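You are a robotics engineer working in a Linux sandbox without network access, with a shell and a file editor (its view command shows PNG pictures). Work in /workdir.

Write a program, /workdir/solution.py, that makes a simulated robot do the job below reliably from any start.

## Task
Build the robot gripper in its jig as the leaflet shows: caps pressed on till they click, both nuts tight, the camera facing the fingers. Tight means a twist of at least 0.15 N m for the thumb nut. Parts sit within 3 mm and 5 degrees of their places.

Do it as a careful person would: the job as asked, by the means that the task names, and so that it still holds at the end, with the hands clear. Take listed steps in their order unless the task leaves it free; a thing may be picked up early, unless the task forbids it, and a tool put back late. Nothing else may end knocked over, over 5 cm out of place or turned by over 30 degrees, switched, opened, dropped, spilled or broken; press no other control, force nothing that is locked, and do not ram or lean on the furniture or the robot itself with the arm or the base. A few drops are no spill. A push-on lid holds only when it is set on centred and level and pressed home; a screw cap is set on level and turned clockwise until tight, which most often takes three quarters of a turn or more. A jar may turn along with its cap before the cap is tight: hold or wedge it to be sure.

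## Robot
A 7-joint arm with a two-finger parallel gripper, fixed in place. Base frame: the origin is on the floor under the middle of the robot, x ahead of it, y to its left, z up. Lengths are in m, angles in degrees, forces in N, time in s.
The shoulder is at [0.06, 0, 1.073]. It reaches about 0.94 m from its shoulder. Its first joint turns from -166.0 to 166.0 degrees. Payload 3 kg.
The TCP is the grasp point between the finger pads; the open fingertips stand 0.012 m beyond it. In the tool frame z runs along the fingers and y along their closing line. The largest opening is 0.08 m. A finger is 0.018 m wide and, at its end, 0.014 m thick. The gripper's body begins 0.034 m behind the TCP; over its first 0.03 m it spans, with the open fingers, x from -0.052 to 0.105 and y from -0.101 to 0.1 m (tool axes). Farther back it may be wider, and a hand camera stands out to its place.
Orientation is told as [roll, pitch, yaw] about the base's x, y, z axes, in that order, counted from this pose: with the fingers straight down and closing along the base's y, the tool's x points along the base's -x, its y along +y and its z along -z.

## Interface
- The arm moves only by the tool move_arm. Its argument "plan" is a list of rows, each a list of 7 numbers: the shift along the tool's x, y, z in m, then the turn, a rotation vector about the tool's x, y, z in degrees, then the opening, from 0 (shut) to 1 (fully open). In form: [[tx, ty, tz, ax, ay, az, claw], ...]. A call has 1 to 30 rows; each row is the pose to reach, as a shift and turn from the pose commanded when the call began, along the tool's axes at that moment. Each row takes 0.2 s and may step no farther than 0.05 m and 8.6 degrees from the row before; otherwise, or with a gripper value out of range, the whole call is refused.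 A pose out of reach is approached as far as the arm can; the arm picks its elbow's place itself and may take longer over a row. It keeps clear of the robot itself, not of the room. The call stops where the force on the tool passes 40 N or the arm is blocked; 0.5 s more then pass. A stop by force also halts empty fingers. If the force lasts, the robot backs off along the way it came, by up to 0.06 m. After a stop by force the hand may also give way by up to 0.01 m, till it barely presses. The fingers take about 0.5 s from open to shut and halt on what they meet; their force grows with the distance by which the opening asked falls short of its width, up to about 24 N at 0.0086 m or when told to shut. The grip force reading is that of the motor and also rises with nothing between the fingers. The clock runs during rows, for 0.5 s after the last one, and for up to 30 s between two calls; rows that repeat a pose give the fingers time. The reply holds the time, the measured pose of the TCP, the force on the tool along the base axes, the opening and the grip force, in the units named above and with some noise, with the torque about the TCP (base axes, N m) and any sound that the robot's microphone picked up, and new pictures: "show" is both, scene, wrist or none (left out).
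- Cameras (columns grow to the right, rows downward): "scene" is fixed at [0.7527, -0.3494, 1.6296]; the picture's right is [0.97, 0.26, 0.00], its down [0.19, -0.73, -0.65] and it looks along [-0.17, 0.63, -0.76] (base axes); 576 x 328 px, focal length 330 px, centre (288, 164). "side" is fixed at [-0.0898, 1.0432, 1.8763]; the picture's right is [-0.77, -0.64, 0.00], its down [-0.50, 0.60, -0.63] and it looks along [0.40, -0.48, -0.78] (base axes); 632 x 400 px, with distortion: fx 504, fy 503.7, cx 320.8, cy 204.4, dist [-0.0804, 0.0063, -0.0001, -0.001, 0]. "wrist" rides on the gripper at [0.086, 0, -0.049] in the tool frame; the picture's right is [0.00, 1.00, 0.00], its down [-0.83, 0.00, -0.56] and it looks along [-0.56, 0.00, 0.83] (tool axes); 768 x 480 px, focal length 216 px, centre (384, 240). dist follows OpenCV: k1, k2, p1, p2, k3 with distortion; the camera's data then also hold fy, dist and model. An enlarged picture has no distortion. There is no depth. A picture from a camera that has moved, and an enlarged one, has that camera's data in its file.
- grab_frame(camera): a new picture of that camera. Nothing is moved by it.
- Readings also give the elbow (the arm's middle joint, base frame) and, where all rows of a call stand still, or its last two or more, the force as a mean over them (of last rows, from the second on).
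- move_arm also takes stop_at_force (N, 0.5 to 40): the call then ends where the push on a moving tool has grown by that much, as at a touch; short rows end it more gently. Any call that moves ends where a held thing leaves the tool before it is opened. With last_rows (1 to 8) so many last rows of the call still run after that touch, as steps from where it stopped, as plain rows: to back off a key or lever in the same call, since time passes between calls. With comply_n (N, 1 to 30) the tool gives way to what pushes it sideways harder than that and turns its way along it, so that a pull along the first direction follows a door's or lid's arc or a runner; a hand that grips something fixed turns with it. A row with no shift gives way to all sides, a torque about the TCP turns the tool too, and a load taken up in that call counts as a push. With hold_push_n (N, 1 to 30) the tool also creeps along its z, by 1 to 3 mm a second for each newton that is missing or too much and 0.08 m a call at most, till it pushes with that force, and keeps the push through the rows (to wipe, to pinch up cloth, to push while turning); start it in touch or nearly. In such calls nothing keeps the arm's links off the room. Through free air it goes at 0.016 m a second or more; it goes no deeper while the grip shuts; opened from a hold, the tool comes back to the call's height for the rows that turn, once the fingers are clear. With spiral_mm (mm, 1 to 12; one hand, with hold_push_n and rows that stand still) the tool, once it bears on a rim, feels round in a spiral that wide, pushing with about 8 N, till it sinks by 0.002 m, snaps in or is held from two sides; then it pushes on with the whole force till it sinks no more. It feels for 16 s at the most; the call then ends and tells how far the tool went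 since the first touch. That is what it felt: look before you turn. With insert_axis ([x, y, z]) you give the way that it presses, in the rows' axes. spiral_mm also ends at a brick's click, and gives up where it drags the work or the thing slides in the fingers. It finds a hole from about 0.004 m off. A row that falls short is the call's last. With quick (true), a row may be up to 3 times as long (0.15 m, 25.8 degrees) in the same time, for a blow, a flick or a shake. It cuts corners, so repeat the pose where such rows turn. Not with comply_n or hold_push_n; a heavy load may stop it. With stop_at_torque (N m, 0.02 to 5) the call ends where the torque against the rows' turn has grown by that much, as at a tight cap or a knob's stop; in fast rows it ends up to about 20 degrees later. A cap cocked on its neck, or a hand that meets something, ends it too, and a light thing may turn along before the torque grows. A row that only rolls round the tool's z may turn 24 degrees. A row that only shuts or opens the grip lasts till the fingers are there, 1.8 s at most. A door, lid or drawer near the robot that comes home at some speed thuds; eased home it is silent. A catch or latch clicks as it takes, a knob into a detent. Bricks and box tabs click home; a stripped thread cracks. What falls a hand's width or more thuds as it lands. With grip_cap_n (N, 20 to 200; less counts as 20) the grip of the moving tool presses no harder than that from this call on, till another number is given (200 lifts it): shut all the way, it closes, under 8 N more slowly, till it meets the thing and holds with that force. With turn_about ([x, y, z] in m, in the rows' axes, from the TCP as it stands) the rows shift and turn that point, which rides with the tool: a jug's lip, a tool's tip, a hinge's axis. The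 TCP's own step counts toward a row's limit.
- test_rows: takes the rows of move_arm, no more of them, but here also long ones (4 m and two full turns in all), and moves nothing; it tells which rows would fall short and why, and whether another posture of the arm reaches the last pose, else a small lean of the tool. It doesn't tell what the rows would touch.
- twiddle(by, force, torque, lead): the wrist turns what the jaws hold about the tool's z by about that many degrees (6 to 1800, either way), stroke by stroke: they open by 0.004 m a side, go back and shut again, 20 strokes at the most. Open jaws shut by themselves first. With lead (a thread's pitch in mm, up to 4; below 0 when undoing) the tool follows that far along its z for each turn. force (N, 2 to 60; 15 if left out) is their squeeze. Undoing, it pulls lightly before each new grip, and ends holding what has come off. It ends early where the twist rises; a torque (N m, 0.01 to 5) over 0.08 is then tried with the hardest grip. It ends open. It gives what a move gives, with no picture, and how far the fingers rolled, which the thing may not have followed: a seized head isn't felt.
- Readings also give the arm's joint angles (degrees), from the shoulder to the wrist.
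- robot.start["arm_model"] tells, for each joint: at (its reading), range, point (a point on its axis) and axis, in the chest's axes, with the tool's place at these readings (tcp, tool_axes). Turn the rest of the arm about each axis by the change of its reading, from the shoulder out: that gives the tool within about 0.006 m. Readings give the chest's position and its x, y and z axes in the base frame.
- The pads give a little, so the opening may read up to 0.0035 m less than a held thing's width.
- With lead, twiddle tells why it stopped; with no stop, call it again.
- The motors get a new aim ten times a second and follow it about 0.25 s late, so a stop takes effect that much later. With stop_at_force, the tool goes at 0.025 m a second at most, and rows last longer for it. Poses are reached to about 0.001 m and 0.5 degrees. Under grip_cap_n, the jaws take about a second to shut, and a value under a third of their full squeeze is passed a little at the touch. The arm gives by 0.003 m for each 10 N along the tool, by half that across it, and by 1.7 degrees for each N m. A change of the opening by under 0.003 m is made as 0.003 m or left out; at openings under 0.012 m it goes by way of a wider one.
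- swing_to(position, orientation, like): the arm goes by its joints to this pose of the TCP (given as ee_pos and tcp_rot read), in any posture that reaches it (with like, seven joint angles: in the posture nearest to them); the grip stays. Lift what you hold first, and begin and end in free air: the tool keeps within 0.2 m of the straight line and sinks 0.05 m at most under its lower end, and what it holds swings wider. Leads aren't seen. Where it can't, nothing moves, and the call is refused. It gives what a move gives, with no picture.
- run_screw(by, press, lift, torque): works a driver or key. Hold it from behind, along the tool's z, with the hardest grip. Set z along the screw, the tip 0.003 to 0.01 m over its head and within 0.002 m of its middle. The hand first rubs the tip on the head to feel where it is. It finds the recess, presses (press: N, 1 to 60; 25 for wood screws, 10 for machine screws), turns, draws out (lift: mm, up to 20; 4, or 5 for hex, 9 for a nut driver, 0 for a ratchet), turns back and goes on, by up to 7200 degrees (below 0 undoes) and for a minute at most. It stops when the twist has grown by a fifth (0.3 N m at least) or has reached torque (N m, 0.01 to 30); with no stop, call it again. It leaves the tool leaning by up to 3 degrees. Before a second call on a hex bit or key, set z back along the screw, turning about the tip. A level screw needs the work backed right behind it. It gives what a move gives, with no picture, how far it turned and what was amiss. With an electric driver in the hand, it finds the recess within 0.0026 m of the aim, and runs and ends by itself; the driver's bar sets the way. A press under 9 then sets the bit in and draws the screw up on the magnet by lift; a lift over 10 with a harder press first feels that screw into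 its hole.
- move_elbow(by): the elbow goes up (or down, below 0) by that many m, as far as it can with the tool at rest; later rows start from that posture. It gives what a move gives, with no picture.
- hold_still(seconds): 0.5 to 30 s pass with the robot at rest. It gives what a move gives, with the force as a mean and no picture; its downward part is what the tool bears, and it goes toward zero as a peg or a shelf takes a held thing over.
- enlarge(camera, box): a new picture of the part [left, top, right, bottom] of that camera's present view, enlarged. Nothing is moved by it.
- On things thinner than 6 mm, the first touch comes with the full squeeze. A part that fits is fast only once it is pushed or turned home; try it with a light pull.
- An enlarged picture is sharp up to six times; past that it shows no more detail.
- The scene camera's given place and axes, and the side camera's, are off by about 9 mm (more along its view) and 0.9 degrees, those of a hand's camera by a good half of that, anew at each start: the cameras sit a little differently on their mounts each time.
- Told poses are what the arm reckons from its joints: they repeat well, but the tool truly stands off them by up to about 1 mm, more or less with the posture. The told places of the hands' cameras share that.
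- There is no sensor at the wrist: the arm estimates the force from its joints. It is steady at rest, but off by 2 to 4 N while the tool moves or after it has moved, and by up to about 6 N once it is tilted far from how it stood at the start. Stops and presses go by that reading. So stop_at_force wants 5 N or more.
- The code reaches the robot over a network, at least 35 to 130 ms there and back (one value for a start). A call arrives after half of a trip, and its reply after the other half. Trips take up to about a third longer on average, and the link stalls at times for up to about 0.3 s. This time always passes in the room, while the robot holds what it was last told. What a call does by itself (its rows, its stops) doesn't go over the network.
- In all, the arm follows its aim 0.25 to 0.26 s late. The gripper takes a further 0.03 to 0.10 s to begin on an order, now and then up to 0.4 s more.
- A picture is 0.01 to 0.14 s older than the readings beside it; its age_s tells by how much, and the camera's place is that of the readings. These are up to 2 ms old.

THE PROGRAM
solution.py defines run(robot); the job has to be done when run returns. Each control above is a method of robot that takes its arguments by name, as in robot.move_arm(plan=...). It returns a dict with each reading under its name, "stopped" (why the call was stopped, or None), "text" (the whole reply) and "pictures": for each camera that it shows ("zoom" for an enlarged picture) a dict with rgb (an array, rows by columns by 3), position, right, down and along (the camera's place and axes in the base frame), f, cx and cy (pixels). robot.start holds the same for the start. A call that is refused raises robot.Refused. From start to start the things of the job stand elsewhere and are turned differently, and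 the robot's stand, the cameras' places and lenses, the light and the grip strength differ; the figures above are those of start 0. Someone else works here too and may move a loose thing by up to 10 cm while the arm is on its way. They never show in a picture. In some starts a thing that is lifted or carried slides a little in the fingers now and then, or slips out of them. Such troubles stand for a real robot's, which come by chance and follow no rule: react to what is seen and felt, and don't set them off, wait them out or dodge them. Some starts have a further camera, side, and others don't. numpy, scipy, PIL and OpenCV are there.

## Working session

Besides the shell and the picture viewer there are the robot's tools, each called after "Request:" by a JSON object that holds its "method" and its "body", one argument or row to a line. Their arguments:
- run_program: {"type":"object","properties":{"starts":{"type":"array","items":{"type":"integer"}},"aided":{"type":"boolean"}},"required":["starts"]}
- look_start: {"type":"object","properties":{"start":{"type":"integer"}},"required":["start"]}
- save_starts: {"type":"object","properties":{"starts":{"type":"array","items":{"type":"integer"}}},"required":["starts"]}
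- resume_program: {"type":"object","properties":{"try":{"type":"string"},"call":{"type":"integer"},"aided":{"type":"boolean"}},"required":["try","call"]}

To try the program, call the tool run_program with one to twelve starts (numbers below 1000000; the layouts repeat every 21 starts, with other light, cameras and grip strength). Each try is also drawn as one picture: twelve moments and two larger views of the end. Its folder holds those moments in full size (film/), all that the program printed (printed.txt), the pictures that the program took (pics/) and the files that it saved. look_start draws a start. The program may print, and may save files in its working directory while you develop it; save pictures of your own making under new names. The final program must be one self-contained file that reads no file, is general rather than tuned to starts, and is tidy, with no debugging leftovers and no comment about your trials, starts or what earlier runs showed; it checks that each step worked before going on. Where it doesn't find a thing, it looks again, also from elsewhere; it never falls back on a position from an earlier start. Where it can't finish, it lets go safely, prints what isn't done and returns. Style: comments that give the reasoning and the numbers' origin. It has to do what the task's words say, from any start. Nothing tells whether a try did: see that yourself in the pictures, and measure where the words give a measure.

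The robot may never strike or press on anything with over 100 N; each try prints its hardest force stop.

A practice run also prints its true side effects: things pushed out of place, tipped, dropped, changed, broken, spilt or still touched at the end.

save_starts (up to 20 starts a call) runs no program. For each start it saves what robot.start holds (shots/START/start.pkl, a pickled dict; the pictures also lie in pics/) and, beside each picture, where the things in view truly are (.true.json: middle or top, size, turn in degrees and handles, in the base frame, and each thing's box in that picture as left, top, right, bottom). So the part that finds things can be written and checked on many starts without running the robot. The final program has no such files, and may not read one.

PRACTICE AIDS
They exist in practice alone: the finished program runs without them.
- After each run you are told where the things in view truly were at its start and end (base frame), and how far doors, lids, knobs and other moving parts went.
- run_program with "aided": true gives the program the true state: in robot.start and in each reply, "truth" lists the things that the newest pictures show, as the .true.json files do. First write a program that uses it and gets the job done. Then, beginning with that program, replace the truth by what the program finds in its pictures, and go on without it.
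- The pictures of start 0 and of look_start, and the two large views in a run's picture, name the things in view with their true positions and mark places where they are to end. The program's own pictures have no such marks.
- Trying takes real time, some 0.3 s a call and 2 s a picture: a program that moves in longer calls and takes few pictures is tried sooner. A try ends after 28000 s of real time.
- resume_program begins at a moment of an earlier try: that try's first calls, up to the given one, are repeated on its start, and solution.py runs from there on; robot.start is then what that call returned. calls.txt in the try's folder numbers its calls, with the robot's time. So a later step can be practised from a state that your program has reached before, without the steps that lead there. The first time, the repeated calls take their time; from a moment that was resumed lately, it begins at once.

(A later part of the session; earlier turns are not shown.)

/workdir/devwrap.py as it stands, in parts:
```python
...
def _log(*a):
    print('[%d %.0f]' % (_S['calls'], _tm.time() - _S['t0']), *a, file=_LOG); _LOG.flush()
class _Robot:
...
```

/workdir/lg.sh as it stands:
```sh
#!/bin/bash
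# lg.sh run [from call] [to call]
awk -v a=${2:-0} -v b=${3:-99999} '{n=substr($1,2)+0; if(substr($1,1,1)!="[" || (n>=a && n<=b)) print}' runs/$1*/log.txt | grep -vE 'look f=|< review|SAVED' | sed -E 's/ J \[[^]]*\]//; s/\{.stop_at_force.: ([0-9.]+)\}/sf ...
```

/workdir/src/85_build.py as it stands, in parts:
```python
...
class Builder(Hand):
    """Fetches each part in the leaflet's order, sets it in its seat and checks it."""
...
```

```bash
cd /workdir && cat src/85_build.py src/70_bench.py; sed -n 120,200p devwrap.py; cat mk.py
```

```text
# ---------------------------------------------------------------- building the gripper

def sits(kind, T, seat):
    """Is a part at pose T in its seat? The limits stay inside the task's 3 mm and 5 degrees."""
    off = inv(seat) @ T
    if np.linalg.norm(apply(off, kind.middle) - kind.middle) > 2.5:
        return False
    if not kind.period:                      # a pin or stud keeps it straight; a picture tells its tilt only roughly
        return tilt_of(off) < 10
    return tilt_of(off) < 4.5 and abs(wrap(yaw_of(off), kind.period)) < 4.5


class Builder(Hand):
    """Fetches each part in the leaflet's order, sets it in its seat and checks it."""

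    def build(self):
        bench = self.bench
        bench.set_up()
        bench.find_fixtures()
        for picture in bench.survey():
            bench.review(picture)
        for step in STEPS:
            self.do(step)

    def do(self, step):
        bench, self.doubt = self.bench, 0.0
        for attempt in range(16):
            part = (attempt < 6 and self.shut_in()) or self.next_part(step)
            try:
                if not self.pick(part):
                    self.doubt += 1.0
                elif part.kind is not step.kind or self.grasp.turn is None or not self.insert(step):
                    self.put_down()
                elif self.check(step):
                    bench.built.append(step)
                    bench.forget(*(other for other in bench.loose if other.kind not in bench.needed()))
                    return
            except Lost:
                self.recover()
        raise GiveUp(f"the {step.name} couldn't be fitted")

    def shut_in(self):
        """A part that is to be moved now, since the growing gripper would leave no room to take it in its turn."""
        bench = self.bench
        for part in bench.loose:
            if part.score > SURE and np.linalg.norm(middle_of(part) - bench.jig[:3, 3]) < 280:
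                before = STEPS[:max(k for k, step in enumerate(STEPS) if step.kind is part.kind)]
                now, then = (self.choose(part, bench.things(least=np.inf, steps=steps)) for steps in (None, before))
                if not then or now and then.cost > max(now.cost + 2, 7) + self.doubt:
                    first = self.first_for(part)
                    if first:
                        return first
        return None

    def next_part(self, step):
        """The nearest part for a step that can be got at, or else a part that lies in the way of one."""
        bench, seat = self.bench, (self.bench.jig @ step.seat)[:3, 3]
        for last in (False, True):
            parts = sorted((part for part in bench.loose if part.kind is step.kind),
                           key=lambda part: (part.score < SURE, np.linalg.norm(middle_of(part) - seat)))
            first = next(filter(self.choose, parts), None) or next(filter(None, map(self.first_for, parts)), None)
            if first:
                return first
            bench.forget(*parts)
            if last or not bench.search(step.kind):
                raise GiveUp(f"no {step.kind.name} " + ("can be got hold of" if parts else "was found"))

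    def insert(self, step):
        """True once the held part is in its seat and let go; False if it is still held and has to be taken anew."""
        arm, bench, kind, grasp = self.arm, self.bench, self.kind, self.grasp
        planned, relief = bench.jig @ step.seat @ grasp.turn, Relief(bench.jig, bench.things())
        for attempt in range(4):
            picture = self.carry(shifted(planned, z=step.entry + 18)) and self.look_at_held(
                apply(planned, kind.shape.corners), around(apply(planned, grasp.hold.middle), 25))
            tool = inv(self.held) if self.slid(inv(grasp.tool)) else grasp.tool
            room = roomiest(relief, planned @ tool, grasp.hold.width, step.slide + 1)
            if not picture or not room or tilt_of(planned @ tool @ DOWN) > (7 if step.catch else 12):
                return False
            seen = bench.measure(picture, [(kind.shape, arm.T @ self.held)])
            seat = seat_among(step, seen) @ grasp.turn
            if self.lower(step, seat, max(room[2], step.catch), attempt > 0):
                break
            arm.feel(shifted(seat, z=step.entry + 6) @ inv(self.held), 3, 15)
            self.still_held()
        else:
            return False
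        if kind is CAP:
            self.press(seat, room[1])
        elif kind is NUT:
            self.tighten(seat, room[1])
        else:
            if kind is PAD:
                self.centre(seen[None] @ step.seat)
            self.let_go(room[1])
        arm.go(shifted(arm.T, z=apply(seat, grasp.hold.middle)[2] + 58 - arm.T[2, 3]), 10)
        return True

    def lower(self, step, seat, gap, feel_round):
        """Lowers the held part to `gap` mm over its seat. False if it stands on something higher up."""
        arm, home = self.arm, seat @ inv(self.held)
        for height, stride, force in ((step.entry + 9, 2, TOUCH), (step.entry + 2.5, 2, TOUCH), (gap - 1, 1.2, 8)):
            arm.feel(shifted(home, z=height), stride, force)
            self.still_held()
        if feel_round and arm.T[2, 3] - home[2, 3] > gap + 2.5:
            arm.follow([arm.T] * 3, hold_push_n=8, spiral_mm=3)
            self.still_held()
        return arm.T[2, 3] - home[2, 3] < gap + 2.5

    def centre(self, place):
        """Draws a finger, which has some 3 degrees of play on its pins, to its place by the pad that is now in it."""
        off = place[:3, 3] - (self.arm.T @ self.held)[:3, 3]
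        if np.linalg.norm(off[:2]) > 1.2:
            self.arm.feel(shifted(self.arm.T, *off[:2]), 1, 8)

    def upright_over(self, seat, height):
        """The tool's pose on a seat's axis with the fingertips so high over it, turned as it is now."""
        return tool_pose(*seat[:2, 3], seat[2, 3] + height + TIP, yaw_of(self.arm.T @ DOWN))

    def press(self, seat, opening):
        """Presses a cap on till it clicks, which takes about 20 N; if it doesn't, again with the shut fingertips."""
        arm = self.arm
        arm.sounds.clear()
        arm.feel(shifted(arm.T, z=-10), 0.7, 26)
        self.let_go(opening)
        for force in (28, 34):
            if any(word in sound for sound in arm.sounds for word in ("snap", "click")):
                break
            arm.grip(0)
            arm.feel(self.upright_over(seat, 0), 0.8, force)
            arm.go(self.upright_over(seat, 20), 4)

    def tighten(self, seat, opening):
        """Screws a nut down its six turns of 0.8 mm, until it has twice stood a twist well over the 0.15 N m asked."""
        arm, hold = self.arm, self.grasp.hold
        arm.grip(opening)
        arm.feel(self.upright_over(seat, hold.middle[2] - hold.depth + 5), 1, TOUCH)
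        arm.grip(0)
        arm.feel(shifted(arm.T, z=-1.5), 1, TOUCH)
        wound, stood = arm.last_joint, 0
        for _ in range(8):                   # a call makes about three turns
            arm.read(self.arm.robot.twiddle(by=1800, force=60, torque=0.25, lead=0.8))
            stood = stood + 1 if "torque asked for" in arm.stopped else 0
            if stood == 2:
                break
        self.kind, arm.opening = None, arm.width
        clear = shifted(arm.T, z=25)
        arm.follow([shifted(arm.T, z=z) for z in range(5, 26, 5)]
                   + [clear @ pose(yaw=yaw) for yaw in np.linspace(0, wound - arm.last_joint, 16)])      # unwinds
        if stood < 2:
            raise GiveUp("a nut can't be made tight")

    def check(self, step):
        """Looks whether a part sits in its seat. If it doesn't, it is noted where it lies, as a loose part."""
        arm, bench, kind = self.arm, self.bench, step.kind
        nominal = bench.jig @ step.seat
        picture = arm.look(np.r_[apply(nominal, kind.shape.corners), around(apply(nominal, kind.middle), 40)])
        seat = seat_among(step, bench.measure(picture, [(kind.shape, nominal)]))
        view, middle = inv(picture.camera), apply(seat, kind.middle)
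        sights = [(picture, kind.shape, lambda x: view @ about(middle, twist(x)) @ seat, picture.blockers(bench.things()))]
        fit = max((Fit(sights, [1, 1, 4, 2, 2, 3 * bool(kind.period)], start=[0, 0, z, 0, 0, 0]) for z in range(0, 13, 3)),
                  key=lambda fit: fit.count)
        T = about(middle, twist(fit.x)) @ seat
        if fit.support > FOUND and sits(kind, T, seat):
            return True
        part = bench.inspect(kind, middle, [seat, T])
        if part and sits(kind, part.T, seat):
            bench.forget(part)
            return True
        if not part and fit.support > 0.45 and sits(kind, T, seat):      # faint, but where it was felt to go home
            return True
        if not part:
            bench.search(kind, middle)
        return False

    def withdraw(self):
        """Leaves the bench with empty jaws, well above the work."""
        arm = self.arm
        if self.kind:
            try:
                self.put_down()
            except (GiveUp, Lost):
                arm.feel(shifted(arm.T, z=TABLE - arm.T[2, 3]), 4, TOUCH)
                arm.grip(arm.width + 8)
        arm.go(shifted(arm.T, z=max(TABLE + 320 - arm.T[2, 3], 0)), 15)


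def run(robot):
    builder = Builder(robot)
    try:
        builder.build()
    except (GiveUp, robot.Refused) as reason:
        print("Stopped:", reason)
    builder.withdraw()
    left = [step.name for step in STEPS if step not in builder.bench.built]
    print("Not done: " + ", ".join(left) if left else "The gripper is built.")
# ---------------------------------------------------------------- knowing the bench

TABLE = 735.0                                # a first guess; the calibration measures it
SURE = 0.55                                  # a sighting that scores less may be a shadow or another part
FOUND = 0.62                                 # a close fit has a support of 0.7 or more if right, about 0.4 if wrong
Loose = collections.namedtuple("Loose", "score kind T")      # a part seen from close by scores 1


class GiveUp(Exception):
    """The job can't be taken any further."""


def overlap(a, b):
    """Do two sightings claim the same piece of the table?"""
    plans = [cv2.convexHull(apply(part.T, part.kind.shape.corners)[:, :2].astype(np.float32)) for part in (a, b)]
    return cv2.intersectConvexConvex(*plans)[0] > 0.25 * min(cv2.contourArea(plan) for plan in plans)


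def around(point, radius):
    return level(rect(-radius, radius, -radius, radius), 0) + point


def overhead(place, yaw, pitch=8.0, lean=0.0):
    """A tool pose at this place and yaw, or as near as the arm's reach allows; it may lean outward by up to `lean`."""
    out = azimuth(place)
    T = tool_pose(*place, out + np.clip(wrap(yaw - out - 45) + 45, -90, 180), pitch)
    turn = np.clip(overreach(T) / 3, 0, lean) * heading(out - 90)        # each degree gains about 3 mm
    return drawn_in(about(place, twist([0, 0, 0, *turn, 0])) @ T)


def middle_of(part):
    return apply(part.T, part.kind.middle)


class Bench:
    """What stands where, and the looking that keeps this up to date."""

    def __init__(self, arm):
        self.arm, self.jig, self.fixtures, self.loose, self.built = arm, None, [], [], []

    def things(self, without=None, least=0.0, steps=None):
        """(shape, pose) of everything known, with the gripper built as far as it is, or as far as `steps`."""
        return ([(JIG, self.jig)] + self.fixtures
                + [(step.kind.shape, self.jig @ step.seat) for step in (self.built if steps is None else steps)]
                + [(part.kind.shape, part.T) for part in self.loose if part is not without and part.score >= least])

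    def needed(self):
        return list(dict.fromkeys(step.kind for step in STEPS if step not in self.built))

    def stands(self, part):
        return tilt_of(part.T) < 3 and abs(part.T[2, 3] - self.jig[2, 3]) < 2.5

    def forget(self, *parts):
        self.loose = [other for other in self.loose if not any(other is part for part in parts)]

    def place(self, kind, T):
        """Notes a part whose pose is known for sure, in place of whatever was guessed to be there."""
        part = Loose(1.0, kind, T)
        self.forget(*(other for other in self.loose if overlap(other, part) and (other.kind is kind or other.score < 1)))
        self.loose.append(part)
        return part

    def travel(self, T, opening=None, load=None):
        """Takes the tool over everything known to T, or to as low above it as is safe. False if it was stopped.

        load: points of the held part in the tool's axes. On the move the arm strays by up to half a row's length,
        so it leaves close quarters slowly, and its further rows are no longer than its clearance.
        """
        arm, relief = self.arm, Relief(self.jig, self.things(), 8)
        widths = round(arm.width), round(arm.width if opening is None else opening)
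        points = hand_points(min(widths), max(widths), 0.0)
        points = points if load is None else np.r_[points, load]
        start, end = (shifted(U, z=max(relief.rise(U, points) + 12, 0)) for U in (arm.T, T))
        if load is not None:
            via = relief.route(start[:3, 3], end[:3, 3], min(np.linalg.norm(load[:, :2], axis=1).max(), 50))
            return arm.follow(between(arm.T, start, 6) + way(relief, start, end, points, 17, via))
        if start[2, 3] > arm.T[2, 3] + 5 and not arm.follow(between(arm.T, start, 6)):
            return False
        arm.opening = arm.opening if opening is None else opening
        return arm.follow(way(relief, start, end, points, 40))

    def set_up(self):
        """Finds the jig, and uses it to find out how the hand's camera really sits."""
        arm = self.arm
        arm.go(shifted(arm.T, z=max(0.0, TABLE + 300 - arm.T[2, 3])))
        scene = told_pose(arm.robot.start["pictures"]["scene"])      # that camera looks at the place of work
        aim = scene[:3, 3] + scene[:3, 2] * (TABLE - scene[2, 3]) / scene[2, 2]
        radius, close = np.clip(np.linalg.norm(aim[:2] - SHOULDER[:2]) - 20, 400, 700), None
        for turn in (0, -20, 20, -45, 45, -80, 80):
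            way_out = azimuth(aim) + turn
            arm.go(tool_pose(*(SHOULDER[:2] + radius * heading(way_out)), TABLE + 300, way_out, 8))
            if close is None:
                arm.grip(30)
                close = arm.look(apply(arm.T, box(-12, 12, -32, 32, -10, 14)))
                arm.mount = find_jaws(close, arm.mount)
                arm.grip(80)
            jig = find_jig(arm.look(), TABLE)
            if jig is not None and self.calibrate(pose(*jig[:2, 3], TABLE, yaw_of(jig)), close):
                return
        raise GiveUp("the jig wasn't found")

    def calibrate(self, jig, close):
        arm, views, middle = self.arm, [], apply(jig, (0, 20, 135))
        for yaw in azimuth(middle) + np.array([-80, 5, 90, 170]):
            arm.go(tool_pose(*(middle[:2] + 10 * heading(yaw)), middle[2], yaw))
            views.append(arm.look(apply(jig, JIG.corners)))
        arm.go(shifted(arm.T, z=165))
        mount, jig, support = calibrate(arm.mount, jig, views, close)
        if support > 0.6:
            arm.mount, self.jig = mount, jig
        return self.jig is not None

    def find_fixtures(self):
        """The leaflet, the poster, the spool and the stand: the hand must miss them, and their colours mislead."""
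        arm, pictures, missing = self.arm, [], list(FIXTURES)
        for stands in ((200, -200), (380, 0, -380)):
            for x in stands:
                arm.go(overhead(apply(self.jig, (x, 0, 330)), yaw_of(self.jig) + 90, -25))
                pictures.append(arm.look())
            for fixture in list(missing):
                shape, near, swing = fixture
                T = find_fixture(pictures, shape, self.jig @ pose(*near), swing)
                if T is not None:
                    self.fixtures.append((shape, T))
                    missing.remove(fixture)
            if not missing:
                break

    def survey(self, turn=0.0, spot=None):
        """Pictures from above: one of what is round a spot, or else eight of the whole bench."""
        if spot is not None:
            foot = np.r_[spot[:2], self.jig[2, 3]]
            self.travel(overhead(foot + (0, 0, 240), azimuth(foot) + 30 + turn), 80)
            yield self.arm.look(around(foot, 170))
            return
        for x in (-420, -140, 140, 420):
            self.travel(overhead(apply(self.jig, (x, 35, 340)), yaw_of(self.jig) + 90 + turn), 80)
            for near, far in ((-205, 70), (-10, 265)):
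                yield self.arm.look(apply(self.jig, level(rect(x - 190, x + 190, near, far), 0)))

    def review(self, picture):
        """Brings the list of the parts that stand on the table up to date with what a picture shows."""
        def in_view(part):
            points = apply(inv(picture.camera) @ part.T, part.kind.shape.points[::8])
            hidden = [shape.hides(inv(T)[:3, 3], apply(inv(T), points), 0)
                      for shape, T in picture.blockers(self.things(part))]
            return picture.inside(picture.pixels(points), 4).all() and np.any(hidden, axis=0).mean() < 0.2

        def rated(score, kind, T):           # a part that is still where it was keeps its better score
            there = [part.score for part in due if part.kind is kind and np.abs(part.T - T).max() < 4
                     and abs(wrap(yaw_of(part.T) - yaw_of(T), kind.period or 1)) < 8]
            return Loose(max([score] + there) if score > 0.25 else score, kind, T)

        due = [part for part in self.loose if self.stands(part) and in_view(part)]
        self.forget(*due)
        for least in (SURE, 0.3):            # the sure ones first: they may hide others, or be taken for them
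            found = [rated(*found) for found in find_parts(picture, self.jig, self.things(), self.needed())]
            for part in sorted(found, key=lambda part: -part.score):
                if part.score > least and not any(overlap(part, other) for other in self.loose):
                    self.loose.append(part)

    def refit(self, part, picture, guesses):
        """A loose part as its edges in a close picture place it; None, and it is forgotten, if they don't."""
        self.forget(part)
        kind, view, fits = part.kind, inv(picture.camera), []
        blockers = picture.blockers(self.things())
        spread = [2, 2, 0.6, 0, 0, 4 * bool(kind.period)] if self.stands(part) else [2, 2, 0.7, 1.5, 1.5, 3]
        for T in guesses:
            middle = apply(T, kind.middle)
            fit = Fit([(picture, kind.shape, lambda x: view @ about(middle, twist(x)) @ T, blockers)], spread,
                      (3, 2, 1.2, 0.7, 0.45))
            fits.append((fit.share, fit.support, about(middle, twist(fit.x)) @ T))
        _, support, T = max(fits, key=lambda fit: fit[0])
        return self.place(kind, T) if support > FOUND else None

    def confirm(self, part):
        """A loose part as it lies now, seen from close by: someone may have moved it. None if it isn't found."""
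        kind, middle = part.kind, middle_of(part)
        picture = self.arm.look(np.r_[around(middle, 50), apply(part.T, kind.shape.corners)])
        self.review(picture)
        rivals = [other for other in self.loose if overlap(other, part) and (other.kind is kind or other.score < SURE)]
        self.forget(*rivals)
        guesses = [part.T] + [other.T for other in rivals if other.kind is kind and other is not part]
        if self.stands(part):
            guesses += [T @ pose(yaw=yaw) for T in guesses for yaw in kind.twins]
        found = self.refit(part, picture, guesses)
        if not found:                        # what the picture made of it may be a part that has been knocked over
            self.forget(*(other for other in self.loose if other.kind is kind and other.score < SURE))
        return found

    def inspect(self, kind, point, guesses=(), least=SURE):
        """A part that lies any way up near this point, from three close pictures; None if there is none."""
        pictures, known = [], self.things(least=least)
        relief = Relief(self.jig, known)
        top = point + (0, 0, relief.rise(pose(*point), skin(-40, 40, -40, 40, 0, 4)) + kind.shape.corners[:, 2].max())
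        for turn in (-65, 45, 155):          # the part may lie on top of anything there
            self.travel(overhead(np.maximum(point + (0, 0, 85), top + (0, 0, 35)), azimuth(point) + turn, 0, 20), 80)
            pictures.append(self.arm.look(around(point, kind.radius + 25)))
        support, T = find_pose(pictures, relief, known, kind, point, guesses)
        if support < FOUND:
            return None
        if kind is PAD and T[2, 2] < 0:      # a pad is the same both ways up
            T = T @ about((0, 0, 10), twist([0, 0, 0, 180, 0, 0]))
        return self.place(kind, T)

    def search(self, kind, spot=None):
        """Finds a part that has fallen or been moved by the patches of its colour that nothing known accounts for.

        It looks round a spot, or else over the whole bench; the last time also at what was taken for other parts.
        """
        for turn, least in ((0, SURE), (75, SURE), (-75, 1.0)):
            known, leads, tried = self.things(least=least), [], []
            relief = Relief(self.jig, known)
            for picture in self.survey(turn, spot):
                colours = Colours(picture, self.jig, known)
                for blob in colours.blobs(kind.colour):
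                    ray = np.array([colours.on_level(blob.mean(0), colours.table + z) for z in range(108, 0, -4)])
                    point = ray[np.argmax(relief.depths(np.eye(4), ray) > -10)]
                    odd = abs(math.log(len(blob) / colours.scale ** 2 / kind.area))
                    if odd < 2:
                        leads.append((odd + (0 if spot is None else np.linalg.norm((point - spot)[:2]) / 150), point))
            for _, point in sorted(leads, key=lambda lead: lead[0]):
                if len(tried) < 3 and all(np.linalg.norm(point - other) > 25 for other in tried):
                    tried.append(point)
                    part = self.inspect(kind, point, least=least)
                    if part:
                        return part
        return None

    def measure(self, picture, others):
        """The poses of the jig (None) and the built parts as the arm must reckon them from where it now stands.

        The arm errs by up to 1 mm with its posture, and each part has some 0.5 mm of play in its seat.
        """
        view, focus = inv(picture.camera), apply(self.jig, (0, 0, 50))
        things = {None: (JIG, self.jig), **{step: (step.kind.shape, self.jig @ step.seat) for step in self.built}}

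        def placed(step, x):
            T = about(focus, twist(x[:6])) @ things[step][1]
            k = 6 + 3 * self.built.index(step) if step else 0
            return T @ pose(x[k], x[k + 1], 0, x[k + 2]) if step else T

        sights = [(picture, things[step][0], lambda x, step=step: view @ placed(step, x),
                   picture.blockers([thing for key, thing in things.items() if key is not step] + others))
                  for step in things]
        play = [value for step in self.built for value in (0.7, 0.7, 1.5 * bool(step.kind.period))]
        fit = Fit(sights, [0.8, 0.8, 0.6, 0.1, 0.1, 0.2] + play, (3.5, 2.5, 1.8, 1.2, 0.7, 0.45))
        return {step: placed(step, fit.x) for step in things}


def seat_among(step, seen):
    """A step's seat, given where its hosts were seen."""
    ends = [apply(seen[host] @ (inv(host.seat) if host else np.eye(4)) @ step.seat, point) for point, host in step.hosts]
    nominal = seen[None] @ step.seat
    (x, y, _), (dx, dy, _) = apply(inv(nominal), ends[0]), nominal[:3, :3].T @ (ends[1] - ends[0])
    due = step.hosts[1][0]
    return nominal @ pose(x, y, 0, math.degrees(math.atan2(dy, dx) - math.atan2(due[1], due[0])))


        _restore(s, _pk.loads(_zl.decompress(_b64.b64decode(_RESUME[1])))); _S['calls'] = _RESUME[0]
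        if Builder.build is _build: s.build = lambda: [s.do(step) for step in STEPS]
_build = Builder.build
Builder.__init__ = _init2
_run = run
def run(robot):
    try: _run(_Robot(robot))
    except Exception: _log(_tb.format_exc()); print(_tb.format_exc())
    b = _S['builder']; print('built', len(b.bench.built), 'calls', _S['calls'], 'real %.0f s' % (_tm.time() - _S['t0']), 'cpu %.0f' % _tm.process_time())
"""mk.py [until] [run call [statefile]] [+probe.py] -> dev solution.py"""
import sys,glob,base64,zlib,ast,pickle
extra=[a[1:] for a in sys.argv if a.startswith('+')]; a=[x for x in sys.argv if not x.startswith('+')]
until=int(a[1]) if len(a)>1 else 99
res=None
if len(a)>3:
    d=glob.glob(f'/workdir/runs/{a[2]}*')[0]
    st=pickle.load(open(f'{d}/{a[4]}.pkl' if len(a)>4 else f'{d}/s{int(a[3]):03d}.pkl','rb'))
    if isinstance(st,tuple): st=st[-1]
    res=(int(a[3]),base64.b64encode(zlib.compress(pickle.dumps(st))).decode())
src=''.join(open(f).read() for f in sorted(glob.glob('/workdir/src/[0-8]*.py')))
src+=f'\n_UNTIL={until}\n_RESUME={res!r}\n'+open('/workdir/devwrap.py').read()+''.join(open(f).read() for f in extra)
ast.parse(src); open('/workdir/solution.py','w').write(src); print(len(src.splitlines()),'lines')
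```

```bash
cd /workdir && cat > probes/drop.py <<'EOF'


# ---- practice probe: lets parts fall on the way, to exercise the recovery
import random as _rd
_rng = _rd.Random(); _D = dict(armed=False, done=set(), step=None)
_carry = Builder.carry
def _carry2(s, T):
    key = len(s.bench.built)
    _D['armed'] = key not in _D['done'] and _rng.random() < 0.55
    _D['done'].add(key)
    try: return _carry(s, T)
    finally: _D['armed'] = False
Builder.carry = _carry2
_ga = _Robot.__getattr__
def _ga2(s, n):
    g = _ga(s, n)
    if n != 'move_arm': return g
    def h(**k):
        if not _D['armed'] or len(k['plan']) < 6: return g(**k)
        _D['armed'] = False
        plan = [list(r) for r in k['plan']]; i = _rng.randrange(2, len(plan) - 1)
        plan = plan[:i + 2]
        for r in plan[i:]: r[6] = min(1, (_S['builder'].arm.width + 10) / 80)
        _log('DROP', _S['builder'].kind.name, 'row', i, 'of', len(k['plan']))
        g(plan=plan)
        r = g(plan=[[0, 0, 0, 0, 0, 0, 0.0]])
        return dict(r, stopped='the held thing left the tool')
    return h
_Robot.__getattr__ = _ga2
EOF
python mk.py +probes/drop.py; ls runs | tail -14
```

```text
2152 lines
028_start5
029_start5
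030_start1
030_start10
030_start11
030_start12
030_start13
030_start14
030_start2
030_start5
030_start6
030_start7
030_start8
030_start9
```

Request:
{"method": "run_program", "body": {
  "starts": [15,16,18,19,21,22,24,25,29,30,35,38]
}}

```text
start 15: the simulator could not run this start; take another

start 16: the simulator could not run this start; take another

start 18: the simulator could not run this start; take another

start 19: the program ran to its end; ended at 1219 s after 457 calls; force stops 0; side effects: none; picture: runs/031_start19/film.png
truly, at the start (base frame, m): gripper frame middle [0.294, 0.708, 0.764], turned -57.0 degrees; servo middle [0.291, 0.333, 0.76], turned 169.0 degrees; pinion middle [0.216, 0.627, 0.744], turned 48.0 degrees; gear link middle [0.054, 0.662, 0.748], turned -66.0 degrees; guide link middle [0.4, 0.543, 0.748], turned 5.0 degrees; finger middle [0.442, 0.638, 0.743], turned -110.0 degrees; finger pad middle [0.551, 0.263, 0.745], turned 23.0 degrees; gear link middle [0.52, 0.143, 0.748], turned 164.0 degrees; guide link middle [0.828, 0.184, 0.748], turned 28.0 degrees; finger middle [0.388, 0.207, 0.743], turned -9.0 degrees; finger pad middle [0.725, -0.004, 0.745], turned -173.0 degrees; cover middle [0.628, 0.208, 0.745], turned -138.0 degrees; wrist camera middle [0.086, 0.514, 0.753], turned -1.0 degrees; pin cap middle [0.614, 0.389, 0.741], turned 8.0 degrees; pin cap middle [0.765, 0.217, 0.741], turned -66.0 degrees; pin cap middle [0.626, 0.076, 0.741], turned 91.0 degrees
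truly, at the end (base frame, m): gripper frame middle [0.429, 0.372, 0.796], turned -45.0 degrees; servo middle [0.426, 0.358, 0.774], turned -45.0 degrees; pinion middle [0.433, 0.351, 0.798], turned -45.0 degrees; gear link middle [0.431, 0.419, 0.802], turned 85.0 degrees; guide link middle [0.501, 0.405, 0.802], turned 6.0 degrees; finger middle [0.475, 0.477, 0.807], turned -45.0 degrees; finger pad middle [0.551, 0.263, 0.745], turned 23.0 degrees; gear link middle [0.476, 0.375, 0.802], turned 6.0 degrees; guide link middle [0.462, 0.443, 0.802], turned 85.0 degrees; finger middle [0.535, 0.418, 0.807], turned -45.0 degrees; finger pad middle [0.725, -0.004, 0.745], turned -173.0 degrees; cover middle [0.628, 0.208, 0.745], turned -138.0 degrees; wrist camera middle [0.086, 0.514, 0.753], turned -1.0 degrees; pin cap middle [0.528, 0.408, 0.815], turned -46.0 degrees; pin cap middle [0.764, 0.217, 0.741], turned -66.0 degrees; pin cap middle [0.434, 0.453, 0.815], turned -63.0 degrees
Stopped: no cap can be got hold of
Not done: cap of the left guide link, right pad, left pad, cover, right nut, left nut, camera
built 12 calls 457 real 2193 s cpu 167

start 21: the simulator could not run this start; take another

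start 22: the simulator could not run this start; take another

start 24: the program ran to its end; ended at 1162 s after 437 calls; force stops 0; side effects: none; picture: runs/031_start24/film.png
truly, at the start (base frame, m): gripper frame middle [0.277, 0.445, 0.764], turned -40.0 degrees; servo middle [0.251, 0.68, 0.76], turned 85.0 degrees; pinion middle [0.422, 0.671, 0.744], turned -101.0 degrees; gear link middle [0.395, 0.565, 0.748], turned 114.0 degrees; guide link middle [0.191, 0.623, 0.748], turned -68.0 degrees; finger middle [0.203, 0.832, 0.743], turned -133.0 degrees; finger pad middle [0.798, 0.188, 0.745], turned -37.0 degrees; gear link middle [0.723, 0.243, 0.748], turned -129.0 degrees; guide link middle [0.749, 0.351, 0.748], turned 4.0 degrees; finger middle [0.55, 0.341, 0.743], turned 139.0 degrees; finger pad middle [0.673, 0.48, 0.745], turned -123.0 degrees; cover middle [0.903, 0.133, 0.745], turned 51.0 degrees; wrist camera middle [0.327, 0.74, 0.753], turned -72.0 degrees; pin cap middle [0.706, 0.049, 0.741], turned 77.0 degrees; pin cap middle [0.442, 0.234, 0.741], turned 109.0 degrees; pin cap middle [0.668, 0.35, 0.741], turned -152.0 degrees
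truly, at the end (base frame, m): gripper frame middle [0.464, 0.408, 0.796], turned -45.0 degrees; servo middle [0.462, 0.394, 0.774], turned -45.0 degrees; pinion middle [0.469, 0.387, 0.798], turned 135.0 degrees; gear link middle [0.466, 0.454, 0.802], turned 85.0 degrees; guide link middle [0.496, 0.479, 0.802], turned 85.0 degrees; finger middle [0.509, 0.513, 0.807], turned -45.0 degrees; finger pad middle [0.798, 0.188, 0.745], turned -37.0 degrees; gear link middle [0.511, 0.41, 0.802], turned 5.0 degrees; guide link middle [0.536, 0.44, 0.802], turned 5.0 degrees; finger middle [0.569, 0.453, 0.807], turned -45.0 degrees; finger pad middle [0.673, 0.48, 0.745], turned -123.0 degrees; cover middle [0.903, 0.133, 0.745], turned 51.0 degrees; wrist camera middle [0.327, 0.74, 0.753], turned -72.0 degrees; pin cap middle [0.469, 0.488, 0.815], turned 122.0 degrees; pin cap middle [0.545, 0.413, 0.815], turned 123.0 degrees; pin cap middle [0.677, 0.315, 0.741], turned -90.0 degrees
Stopped: no cap can be got hold of
Not done: cap of the left guide link, right pad, left pad, cover, right nut, left nut, camera
built 12 calls 437 real 2118 s cpu 173

start 25: the simulator could not run this start; take another

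start 29: the program ran to its end; ended at 1952 s after 608 calls; force stops 0; side effects: none; picture: runs/031_start29/film.png
truly, at the start (base frame, m): gripper frame middle [0.592, 0.105, 0.764], turned 134.0 degrees; servo middle [0.441, 0.213, 0.76], turned -119.0 degrees; pinion middle [0.45, -0.057, 0.744], turned 134.0 degrees; gear link middle [0.681, 0.345, 0.748], turned 99.0 degrees; guide link middle [0.748, -0.135, 0.748], turned 97.0 degrees; finger middle [0.531, 0.311, 0.743], turned 177.0 degrees; finger pad middle [0.429, -0.224, 0.745], turned 80.0 degrees; gear link middle [0.494, -0.332, 0.748], turned 47.0 degrees; guide link middle [0.539, -0.208, 0.748], turned -1.0 degrees; finger middle [0.709, -0.213, 0.743], turned 101.0 degrees; finger pad middle [0.614, -0.229, 0.745], turned -83.0 degrees; cover middle [0.618, -0.391, 0.745], turned -90.0 degrees; wrist camera middle [0.643, 0.239, 0.753], turned 115.0 degrees; pin cap middle [0.748, -0.367, 0.741], turned 87.0 degrees; pin cap middle [0.463, -0.105, 0.741], turned -131.0 degrees; pin cap middle [0.679, -0.309, 0.741], turned -58.0 degrees
truly, at the end (base frame, m): gripper frame middle [0.567, -0.09, 0.796], turned -90.0 degrees; servo middle [0.555, -0.098, 0.774], turned -90.0 degrees; pinion middle [0.555, -0.108, 0.798], turned 88.0 degrees; gear link middle [0.601, -0.059, 0.802], turned 41.0 degrees; guide link middle [0.64, -0.063, 0.802], turned 41.0 degrees; finger middle [0.533, 0.18, 0.747], turned -128.0 degrees; finger pad middle [0.429, -0.224, 0.745], turned 80.0 degrees; gear link middle [0.602, -0.122, 0.802], turned -39.0 degrees; guide link middle [0.64, -0.118, 0.802], turned -39.0 degrees; finger middle [0.674, -0.133, 0.807], turned -90.0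 degrees; finger pad middle [0.614, -0.229, 0.745], turned -83.0 degrees; cover middle [0.618, -0.391, 0.745], turned -90.0 degrees; wrist camera middle [0.644, 0.186, 0.747], turned -21.0 degrees; pin cap middle [0.748, -0.367, 0.741], turned 87.0 degrees; pin cap middle [0.463, -0.105, 0.741], turned -131.0 degrees; pin cap middle [0.679, -0.309, 0.741], turned -58.0 degrees
Stopped: the left finger couldn't be fitted
Not done: left finger, cap of the right gear link, cap of the right guide link, cap of the left gear link, cap of the left guide link, right pad, left pad, cover, right nut, left nut, camera
built 8 calls 608 real 3193 s cpu 453

start 30: the program ran to its end; ended at 1935 s after 636 calls; force stops 0; side effects: none; picture: runs/031_start30/film.png
truly, at the start (base frame, m): gripper frame middle [0.365, 0.305, 0.764], turned -23.0 degrees; servo middle [0.461, 0.471, 0.76], turned 118.0 degrees; pinion middle [0.297, 0.546, 0.744], turned -138.0 degrees; gear link middle [0.243, 0.373, 0.748], turned -77.0 degrees; guide link middle [0.276, 0.64, 0.748], turned 59.0 degrees; finger middle [0.073, 0.455, 0.743], turned -72.0 degrees; finger pad middle [0.748, -0.185, 0.745], turned -73.0 degrees; gear link middle [0.517, -0.001, 0.748], turned -2.0 degrees; guide link middle [0.599, -0.106, 0.748], turned 111.0 degrees; finger middle [0.723, 0.132, 0.743], turned 99.0 degrees; finger pad middle [0.881, -0.072, 0.745], turned -155.0 degrees; cover middle [0.76, -0.037, 0.745], turned 139.0 degrees; wrist camera middle [0.48, 0.542, 0.753], turned 163.0 degrees; pin cap middle [0.699, 0.271, 0.741], turned 166.0 degrees; pin cap middle [0.828, -0.202, 0.741], turned 161.0 degrees; pin cap middle [0.862, 0.047, 0.741], turned 105.0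 degrees
truly, at the end (base frame, m): gripper frame middle [0.5, 0.16, 0.796], turned -45.0 degrees; servo middle [0.497, 0.146, 0.774], turned -44.0 degrees; pinion middle [0.504, 0.14, 0.798], turned 136.0 degrees; gear link middle [0.502, 0.207, 0.802], turned 85.0 degrees; guide link middle [0.532, 0.232, 0.802], turned 84.0 degrees; finger middle [0.545, 0.266, 0.807], turned -45.0 degrees; finger pad middle [0.584, 0.279, 0.812], turned 135.0 degrees; gear link middle [0.546, 0.162, 0.802], turned 5.0 degrees; guide link middle [0.571, 0.192, 0.802], turned 4.0 degrees; finger middle [0.606, 0.205, 0.807], turned -47.0 degrees; finger pad middle [0.621, 0.243, 0.812], turned -47.0 degrees; cover middle [0.514, 0.175, 0.819], turned -44.0 degrees; wrist camera middle [0.527, 0.188, 0.835], turned -44.0 degrees; pin cap middle [0.58, 0.165, 0.815], turned 150.0 degrees; pin cap middle [0.535, 0.259, 0.815], turned -153.0 degrees; pin cap middle [0.599, 0.195, 0.815], turned -114.0 degrees
The gripper is built.
built 19 calls 636 real 3406 s cpu 166

start 35: the program ran to its end; ended at 2100 s after 674 calls; force stops 0; side effects: none; picture: runs/031_start35/film.png
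truly, at the start (base frame, m): gripper frame middle [0.236, 0.43, 0.764], turned -55.0 degrees; servo middle [0.268, 0.613, 0.76], turned -76.0 degrees; pinion middle [0.201, 0.556, 0.744], turned -17.0 degrees; gear link middle [0.284, 0.765, 0.748], turned 120.0 degrees; guide link middle [0.494, 0.559, 0.748], turned 154.0 degrees; finger middle [0.355, 0.654, 0.743], turned -92.0 degrees; finger pad middle [0.717, -0.097, 0.745], turned 165.0 degrees; gear link middle [0.568, 0.242, 0.748], turned 116.0 degrees; guide link middle [0.332, 0.326, 0.748], turned 133.0 degrees; finger middle [0.406, 0.483, 0.743], turned -17.0 degrees; finger pad middle [0.554, 0.064, 0.745], turned 155.0 degrees; cover middle [0.685, 0.134, 0.745], turned -25.0 degrees; wrist camera middle [0.333, 0.531, 0.753], turned 106.0 degrees; pin cap middle [0.817, -0.006, 0.741], turned 165.0 degrees; pin cap middle [0.675, 0.324, 0.741], turned -176.0 degrees; pin cap middle [0.721, 0.278, 0.741], turned -1.0 degrees
truly, at the end (base frame, m): gripper frame middle [0.465, 0.337, 0.796], turned -45.0 degrees; servo middle [0.462, 0.323, 0.774], turned -45.0 degrees; pinion middle [0.469, 0.316, 0.798], turned -135.0 degrees; gear link middle [0.467, 0.383, 0.802], turned 85.0 degrees; guide link middle [0.497, 0.408, 0.802], turned 85.0 degrees; finger middle [0.509, 0.443, 0.807], turned -44.0 degrees; finger pad middle [0.547, 0.458, 0.812], turned 136.0 degrees; gear link middle [0.511, 0.339, 0.802], turned 6.0 degrees; guide link middle [0.536, 0.369, 0.802], turned 5.0 degrees; finger middle [0.571, 0.382, 0.807], turned -46.0 degrees; finger pad middle [0.585, 0.42, 0.812], turned -46.0 degrees; cover middle [0.479, 0.351, 0.819], turned -45.0 degrees; wrist camera middle [0.492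, 0.364, 0.835], turned -45.0 degrees; pin cap middle [0.499, 0.436, 0.815], turned -148.0 degrees; pin cap middle [0.545, 0.342, 0.815], turned 158.0 degrees; pin cap middle [0.564, 0.372, 0.815], turned 15.0 degrees
The gripper is built.
built 19 calls 674 real 3748 s cpu 212

start 38: the program ran to its end; ended at 2508 s after 791 calls; force stops 0; side effects: none; picture: runs/031_start38/film.png
truly, at the start (base frame, m): gripper frame middle [0.31, 0.486, 0.764], turned -41.0 degrees; servo middle [0.258, 0.372, 0.76], turned 159.0 degrees; pinion middle [0.186, 0.464, 0.744], turned 13.0 degrees; gear link middle [0.144, 0.779, 0.748], turned 136.0 degrees; guide link middle [0.496, 0.584, 0.748], turned -162.0 degrees; finger middle [0.305, 0.644, 0.743], turned 111.0 degrees; finger pad middle [0.567, 0.066, 0.745], turned -130.0 degrees; gear link middle [0.355, 0.29, 0.748], turned -10.0 degrees; guide link middle [0.74, 0.209, 0.748], turned 2.0 degrees; finger middle [0.665, 0.377, 0.743], turned -73.0 degrees; finger pad middle [0.641, 0.166, 0.745], turned 47.0 degrees; cover middle [0.505, 0.208, 0.745], turned 137.0 degrees; wrist camera middle [0.151, 0.535, 0.753], turned 96.0 degrees; pin cap middle [0.595, 0.022, 0.741], turned -8.0 degrees; pin cap middle [0.488, 0.107, 0.741], turned 121.0 degrees; pin cap middle [0.413, 0.243, 0.741], turned -23.0 degrees
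truly, at the end (base frame, m): gripper frame middle [0.429, 0.372, 0.796], turned -45.0 degrees; servo middle [0.427, 0.358, 0.774], turned -45.0 degrees; pinion middle [0.434, 0.351, 0.798], turned -134.0 degrees; gear link middle [0.431, 0.419, 0.802], turned 85.0 degrees; guide link middle [0.501, 0.405, 0.802], turned 5.0 degrees; finger middle [0.474, 0.478, 0.807], turned -44.0 degrees; finger pad middle [0.512, 0.492, 0.812], turned 137.0 degrees; gear link middle [0.476, 0.374, 0.802], turned 6.0 degrees; guide link middle [0.462, 0.443, 0.802], turned 85.0 degrees; finger middle [0.534, 0.418, 0.807], turned -45.0 degrees; finger pad middle [0.548, 0.456, 0.812], turned -45.0 degrees; cover middle [0.443, 0.386, 0.819], turned -45.0 degrees; wrist camera middle [0.457, 0.399, 0.835], turned -46.0 degrees; pin cap middle [0.434, 0.452, 0.815], turned -33.0 degrees; pin cap middle [0.509, 0.378, 0.815], turned 167.0 degrees; pin cap middle [0.464, 0.471, 0.815], turned 112.0 degrees
The gripper is built.
built 19 calls 791 real 4070 s cpu 261
```

```bash
cd /workdir; for s in 19 24 29 30 35 38; do echo "== $s"; W=170 ./lg.sh 031_start$s | grep -aE 'DROP|left the tool|< recover|> put_down|> drag|check .* False|insert .* False|pick .* False' | cut -c1-170; done
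```

```text
== 19
[40 203] mv 22 t95 [307.1 646.1 802.5] [ 0.3 0.1 38.3] F [ 1.1 0.6 -0.2] w0.0 g28 STOP stopped in row 10: the held thing left the tool 
[49 259] < recover -> frame 1.00 [-299.4 113.4 -0.5 -23.6 0. ]
[72 318] DROP servo row 11 of 22
[83 358] < recover -> servo 1.00 [ -8.9 -123.7 -0.7 -92.7 0.1]
[90 377] > put_down
[120 451] DROP pinion row 11 of 22
[131 489] < recover -> pinion 1.00 [-260.9 -59.8 -0.4 78.4 0.4]
[139 510] mv 22 t334 [216.3 455.6 775.2] [ 0.3 -0.1 72. ] F [0.2 1.5 0. ] w0.0 g30 STOP stopped in row 10: the held thing left the tool 
[148 539] < recover -> pinion 1.00 [-247.3 -69.5 -0.4 79.9 0.4]
[189 637] DROP blue gear link row 11 of 22
[200 1271] < recover -> blue gear link 1.00 [-387.7 -79.9 -0.7 -66.3 0.2]
[240 1397] DROP guide link row 9 of 22
[251 1437] < recover -> guide link 1.00 [344.9 81.3 11.2 80.2 0.2]
[290 1566] DROP blue finger row 17 of 20
[301 1608] < recover -> blue finger 1.00 [-53.5 41.1 62.6 0.5 0.4]
[355 1782] DROP cap row 16 of 22
[366 1825] < recover -> cap 1.00 [ 220.7 -146.2 11.7 -92.7 179.9]
[373 1846] > put_down
[393 1921] > put_down
== 24
[75 299] DROP pinion row 7 of 22
[86 339] < recover -> pinion 1.00 [-219.7 81.6 0. -65.8 0.2]
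[126 452] DROP blue gear link row 17 of 22
[137 494] < recover -> blue gear link 1.00 [-72.9 -30.2 10.2 146.8 11.3]
[160 553] DROP guide link row 4 of 22
[171 592] < recover -> guide link 1.00 [223.3 121.9 -0.4 48.9 0.1]
[212 1297] DROP orange finger row 3 of 22
[224 1332] < recover -> orange finger 1.00 [ 93.3 40.3 -1. -176.7 0.1]
[246 1411] > put_down
[246 1412] DROP blue finger row 18 of 22
[257 1455] < recover -> blue finger 1.00 [-487.4 -102.4 -1.2 -8.2 0.4]
[263 1480] > put_down
[293 1558] DROP cap row 13 of 21
[318 1649] < recover -> cap 1.00 [ 62.1 53.8 20.7 132.5 117.1]
[342 1729] DROP cap row 19 of 22
[353 1772] < recover -> cap 1.00 [127.2 70.1 -0. 3.7 0.1]
[416 2043] < pick cap 0.48 [-412.8 31.8 0. 45. 0. ] -> False
== 29
[38 213] > put_down
[38 219] DROP guide link row 2 of 22
[50 264] < recover -> guide link 1.00 [ 72. 165.9 -0.2 -172.9 0.2]
[57 285] > put_down
[86 363] DROP servo row 4 of 22
[97 398] < recover -> servo 1.00 [-324.9 -129.7 18.5 -30.5 76.1]
[104 417] > put_down
[152 537] DROP orange gear link row 9 of 22
[163 579] < recover -> orange gear link 1.00 [214.8 -63.2 -0.6 118.6 0.3]
[192 1250] DROP blue gear link row 19 of 22
[203 1287] < recover -> blue gear link 1.00 [-228.7 62.5 -0.5 144.3 0.3]
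[245 1430] DROP guide link row 16 of 22
[246 1434] mv 18 t604 [674.1 80.4 778.4] [-0.3 -0.1 3.7] F [-0.5 1.2 1.5] w0.0 g33 STOP stopped in row 11: the held thing left the tool 
[256 1468] < recover -> guide link 1.00 [-179.7 108.2 -0.4 11.3 0.3]
[297 1607] DROP blue finger row 11 of 22
[308 1646] < recover -> blue finger 1.00 [-371.4 -35.9 6.7 25.5 90.4]
[314 1664] > put_down
[334 1791] > put_down
[354 1899] > put_down
[374 2037] > put_down
[394 2146] > put_down
[414 2246] > put_down
[434 2345] > put_down
[454 2443] > put_down
[474 2544] > put_down
[494 2641] > put_down
[514 2725] > put_down
[534 2822] > put_down
[554 2924] > put_down
[574 3016] > put_down
[594 3102] > put_down
== 30
[69 292] > put_down
[118 410] DROP orange gear link row 20 of 22
[129 452] < recover -> orange gear link 1.00 [119.6 29.4 -0.2 -45.8 0.1]
[152 510] DROP blue gear link row 5 of 22
[163 545] < recover -> blue gear link 1.00 [-350.6 -38.4 -0.5 -31.7 0.1]
[186 597] DROP guide link row 4 of 22
[197 1228] < recover -> guide link 1.00 [ 284.4 -147.8 -0.3 156.3 0. ]
[271 1461] DROP cap row 6 of 22
[283 1495] < recover -> cap 1.00 [127.4 215.1 -0.3 -14.4 0.1]
[308 1575] > put_down
[308 1578] DROP cap row 3 of 22
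[320 1614] < recover -> cap 1.00 [336.9 157. -0.4 28.5 0.1]
[326 1629] > put_down
[356 1721] DROP cap row 20 of 22
[367 1764] < recover -> cap 1.00 [ 115.4 -154.9 -0.1 45.5 0. ]
[396 1850] < pick cap 0.95 [488.6 -41.5 0. 45.1 0. ] -> False
[402 1863] > put_down
[402 1863] DROP cap row 13 of 16
[414 1915] < recover -> cap 1.00 [ 479.7 -129.4 -0.2 -59.8 0.2]
[438 2008] > put_down
[468 2085] DROP pad row 10 of 22
[479 2118] < recover -> pad 1.00 [351.3 -50.3 0.2 2.1 0.1]
[527 2260] DROP nut row 12 of 22
[538 2289] < recover -> nut 1.00 [125.2 -21.2 0.2 41.3 0.2]
[566 2721] DROP nut row 7 of 22
[577 2756] < recover -> nut 1.00 [246.9 106. 0.5 159. 0.2]
[602 3293] > drag camera 0.73 [-285.9 239.9 0. -152.1 0. ]
[618 3343] < pick camera 0.73 [-285.9 239.9 0. -152.1 0. ] -> False
== 35
[39 213] DROP frame row 17 of 22
[50 272] < recover -> frame 1.00 [-65.6 -21.1 23.9 7.9 28.2]
[63 318] < pick frame 1.00 [-65.6 -21.1 23.9 7.9 28.2] -> False
[78 357] < pick frame 1.00 [-67. -25.2 22.6 12.9 27. ] -> False
[99 422] < pick frame 1.00 [-66.3 -23.6 23.8 10.1 28.1] -> False
[123 516] < pick frame 1.00 [-66.9 -25.1 23.7 11.5 27.9] -> False
[131 543] > put_down
[161 620] DROP servo row 13 of 22
[172 1253] < recover -> servo 1.00 [-235.3 -52.4 -0.3 -19.6 0. ]
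[198 1317] DROP pinion row 4 of 22
[209 1350] < recover -> pinion 1.00 [-345.6 -57.2 -0. 118. 0.2]
[268 1548] DROP guide link row 2 of 22
[280 1584] < recover -> guide link 1.00 [ -58.9 -120.5 -0.3 177.6 0.1]
[320 1705] DROP orange finger row 6 of 22
[331 1742] < recover -> orange finger 1.00 [-114.8 9.1 -1. 25.5 0.1]
[354 1820] DROP blue finger row 18 of 22
[365 1861] < recover -> blue finger 1.00 [-110.7 37.5 -1.1 6.4 0.1]
[379 1913] < pick blue finger 1.00 [-110.7 37.5 -1.1 6.4 0.1] -> False
[401 1978] DROP cap row 12 of 22
[412 2012] < recover -> cap 1.00 [ 149.8 63.2 0.1 -156.1 0.1]
[494 2288] DROP pad row 14 of 22
[505 2318] < recover -> pad 1.00 [ 219. -11.8 0.4 -102.6 0.1]
[563 2490] DROP nut row 16 of 21
[574 2525] < recover -> nut 1.00 [186.8 49.5 0.7 122.8 0.2]
[603 3029] DROP nut row 2 of 22
[614 3057] < recover -> nut 1.00 [ 387.6 -108.3 0.8 42.6 0.3]
[646 3674] DROP camera row 7 of 22
[657 3706] < recover -> camera 1.00 [-199. 19.9 -0.6 130.8 0.2]
== 38
[39 211] DROP frame row 6 of 20
[50 250] < recover -> frame 1.00 [-146.6 -11.6 -0.3 1.5 0.1]
[99 379] < pick pinion 0.73 [-236.5 -125.6 -0. 57.9 0. ] -> False
[105 396] DROP pinion row 6 of 22
[116 428] < recover -> pinion 1.00 [-127.8 -127.9 -0.7 55.5 0.2]
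[157 528] DROP blue gear link row 15 of 22
[168 577] < recover -> blue gear link 1.00 [-315.2 17.5 -1.3 168.6 0.1]
[192 1242] DROP guide link row 8 of 22
[203 1277] < recover -> guide link 1.00 [ -77.4 199.8 -1.4 -110.1 0.2]
[227 1360] DROP guide link row 11 of 22
[238 1398] < recover -> guide link 1.00 [222.2 30.1 -1.4 76.3 0. ]
[294 1569] DROP cap row 19 of 22
[305 1607] < recover -> cap 1.00 [ 58.1 37.7 77.4 46.7 127.8]
[323 1665] < pick cap 1.00 [ 58.1 37.7 77.4 46.7 127.8] -> False
[364 1820] < pick cap 1.00 [ 58.2 38. 77.2 -59. 126. ] -> False
[371 1841] > put_down
[394 2020] > put_down
[395 2046] mv 22 t1120 [611.5 197.2 794.7] [ 21.7 30.1 -34.7] F [ 0. -0.4 -1.1] w0.0 g19 STOP stopped in row 11: the held thing left the tool {'hardest press of base, tru
[405 2076] < recover -> cap 1.00 [272.9 -37.1 11.2 153.2 179.9]
[412 2097] > put_down
[481 2318] DROP cap row 6 of 22
[492 2344] < recover -> cap 1.00 [ 357.4 -146.3 6.5 -108.8 87.4]
[498 2360] > put_down
[538 2500] > put_down
[594 2684] DROP pad row 8 of 22
[605 2714] < recover -> pad 1.00 [ 273.2 -104. -0.6 -97.3 0.1]
[634 2802] DROP cover row 16 of 22
[645 2843] < recover -> cover 1.00 [119.2 9.6 7.1 -96.5 10.1]
[668 2922] DROP nut row 18 of 22
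[679 2957] < recover -> nut 1.00 [216.3 -19.5 -0.3 -41.7 0.4]
[727 3527] > put_down
[763 4004] DROP camera row 7 of 22
[774 4030] < recover -> camera 1.00 [-281.7 -71.5 -1.7 131.2 0.2]
```

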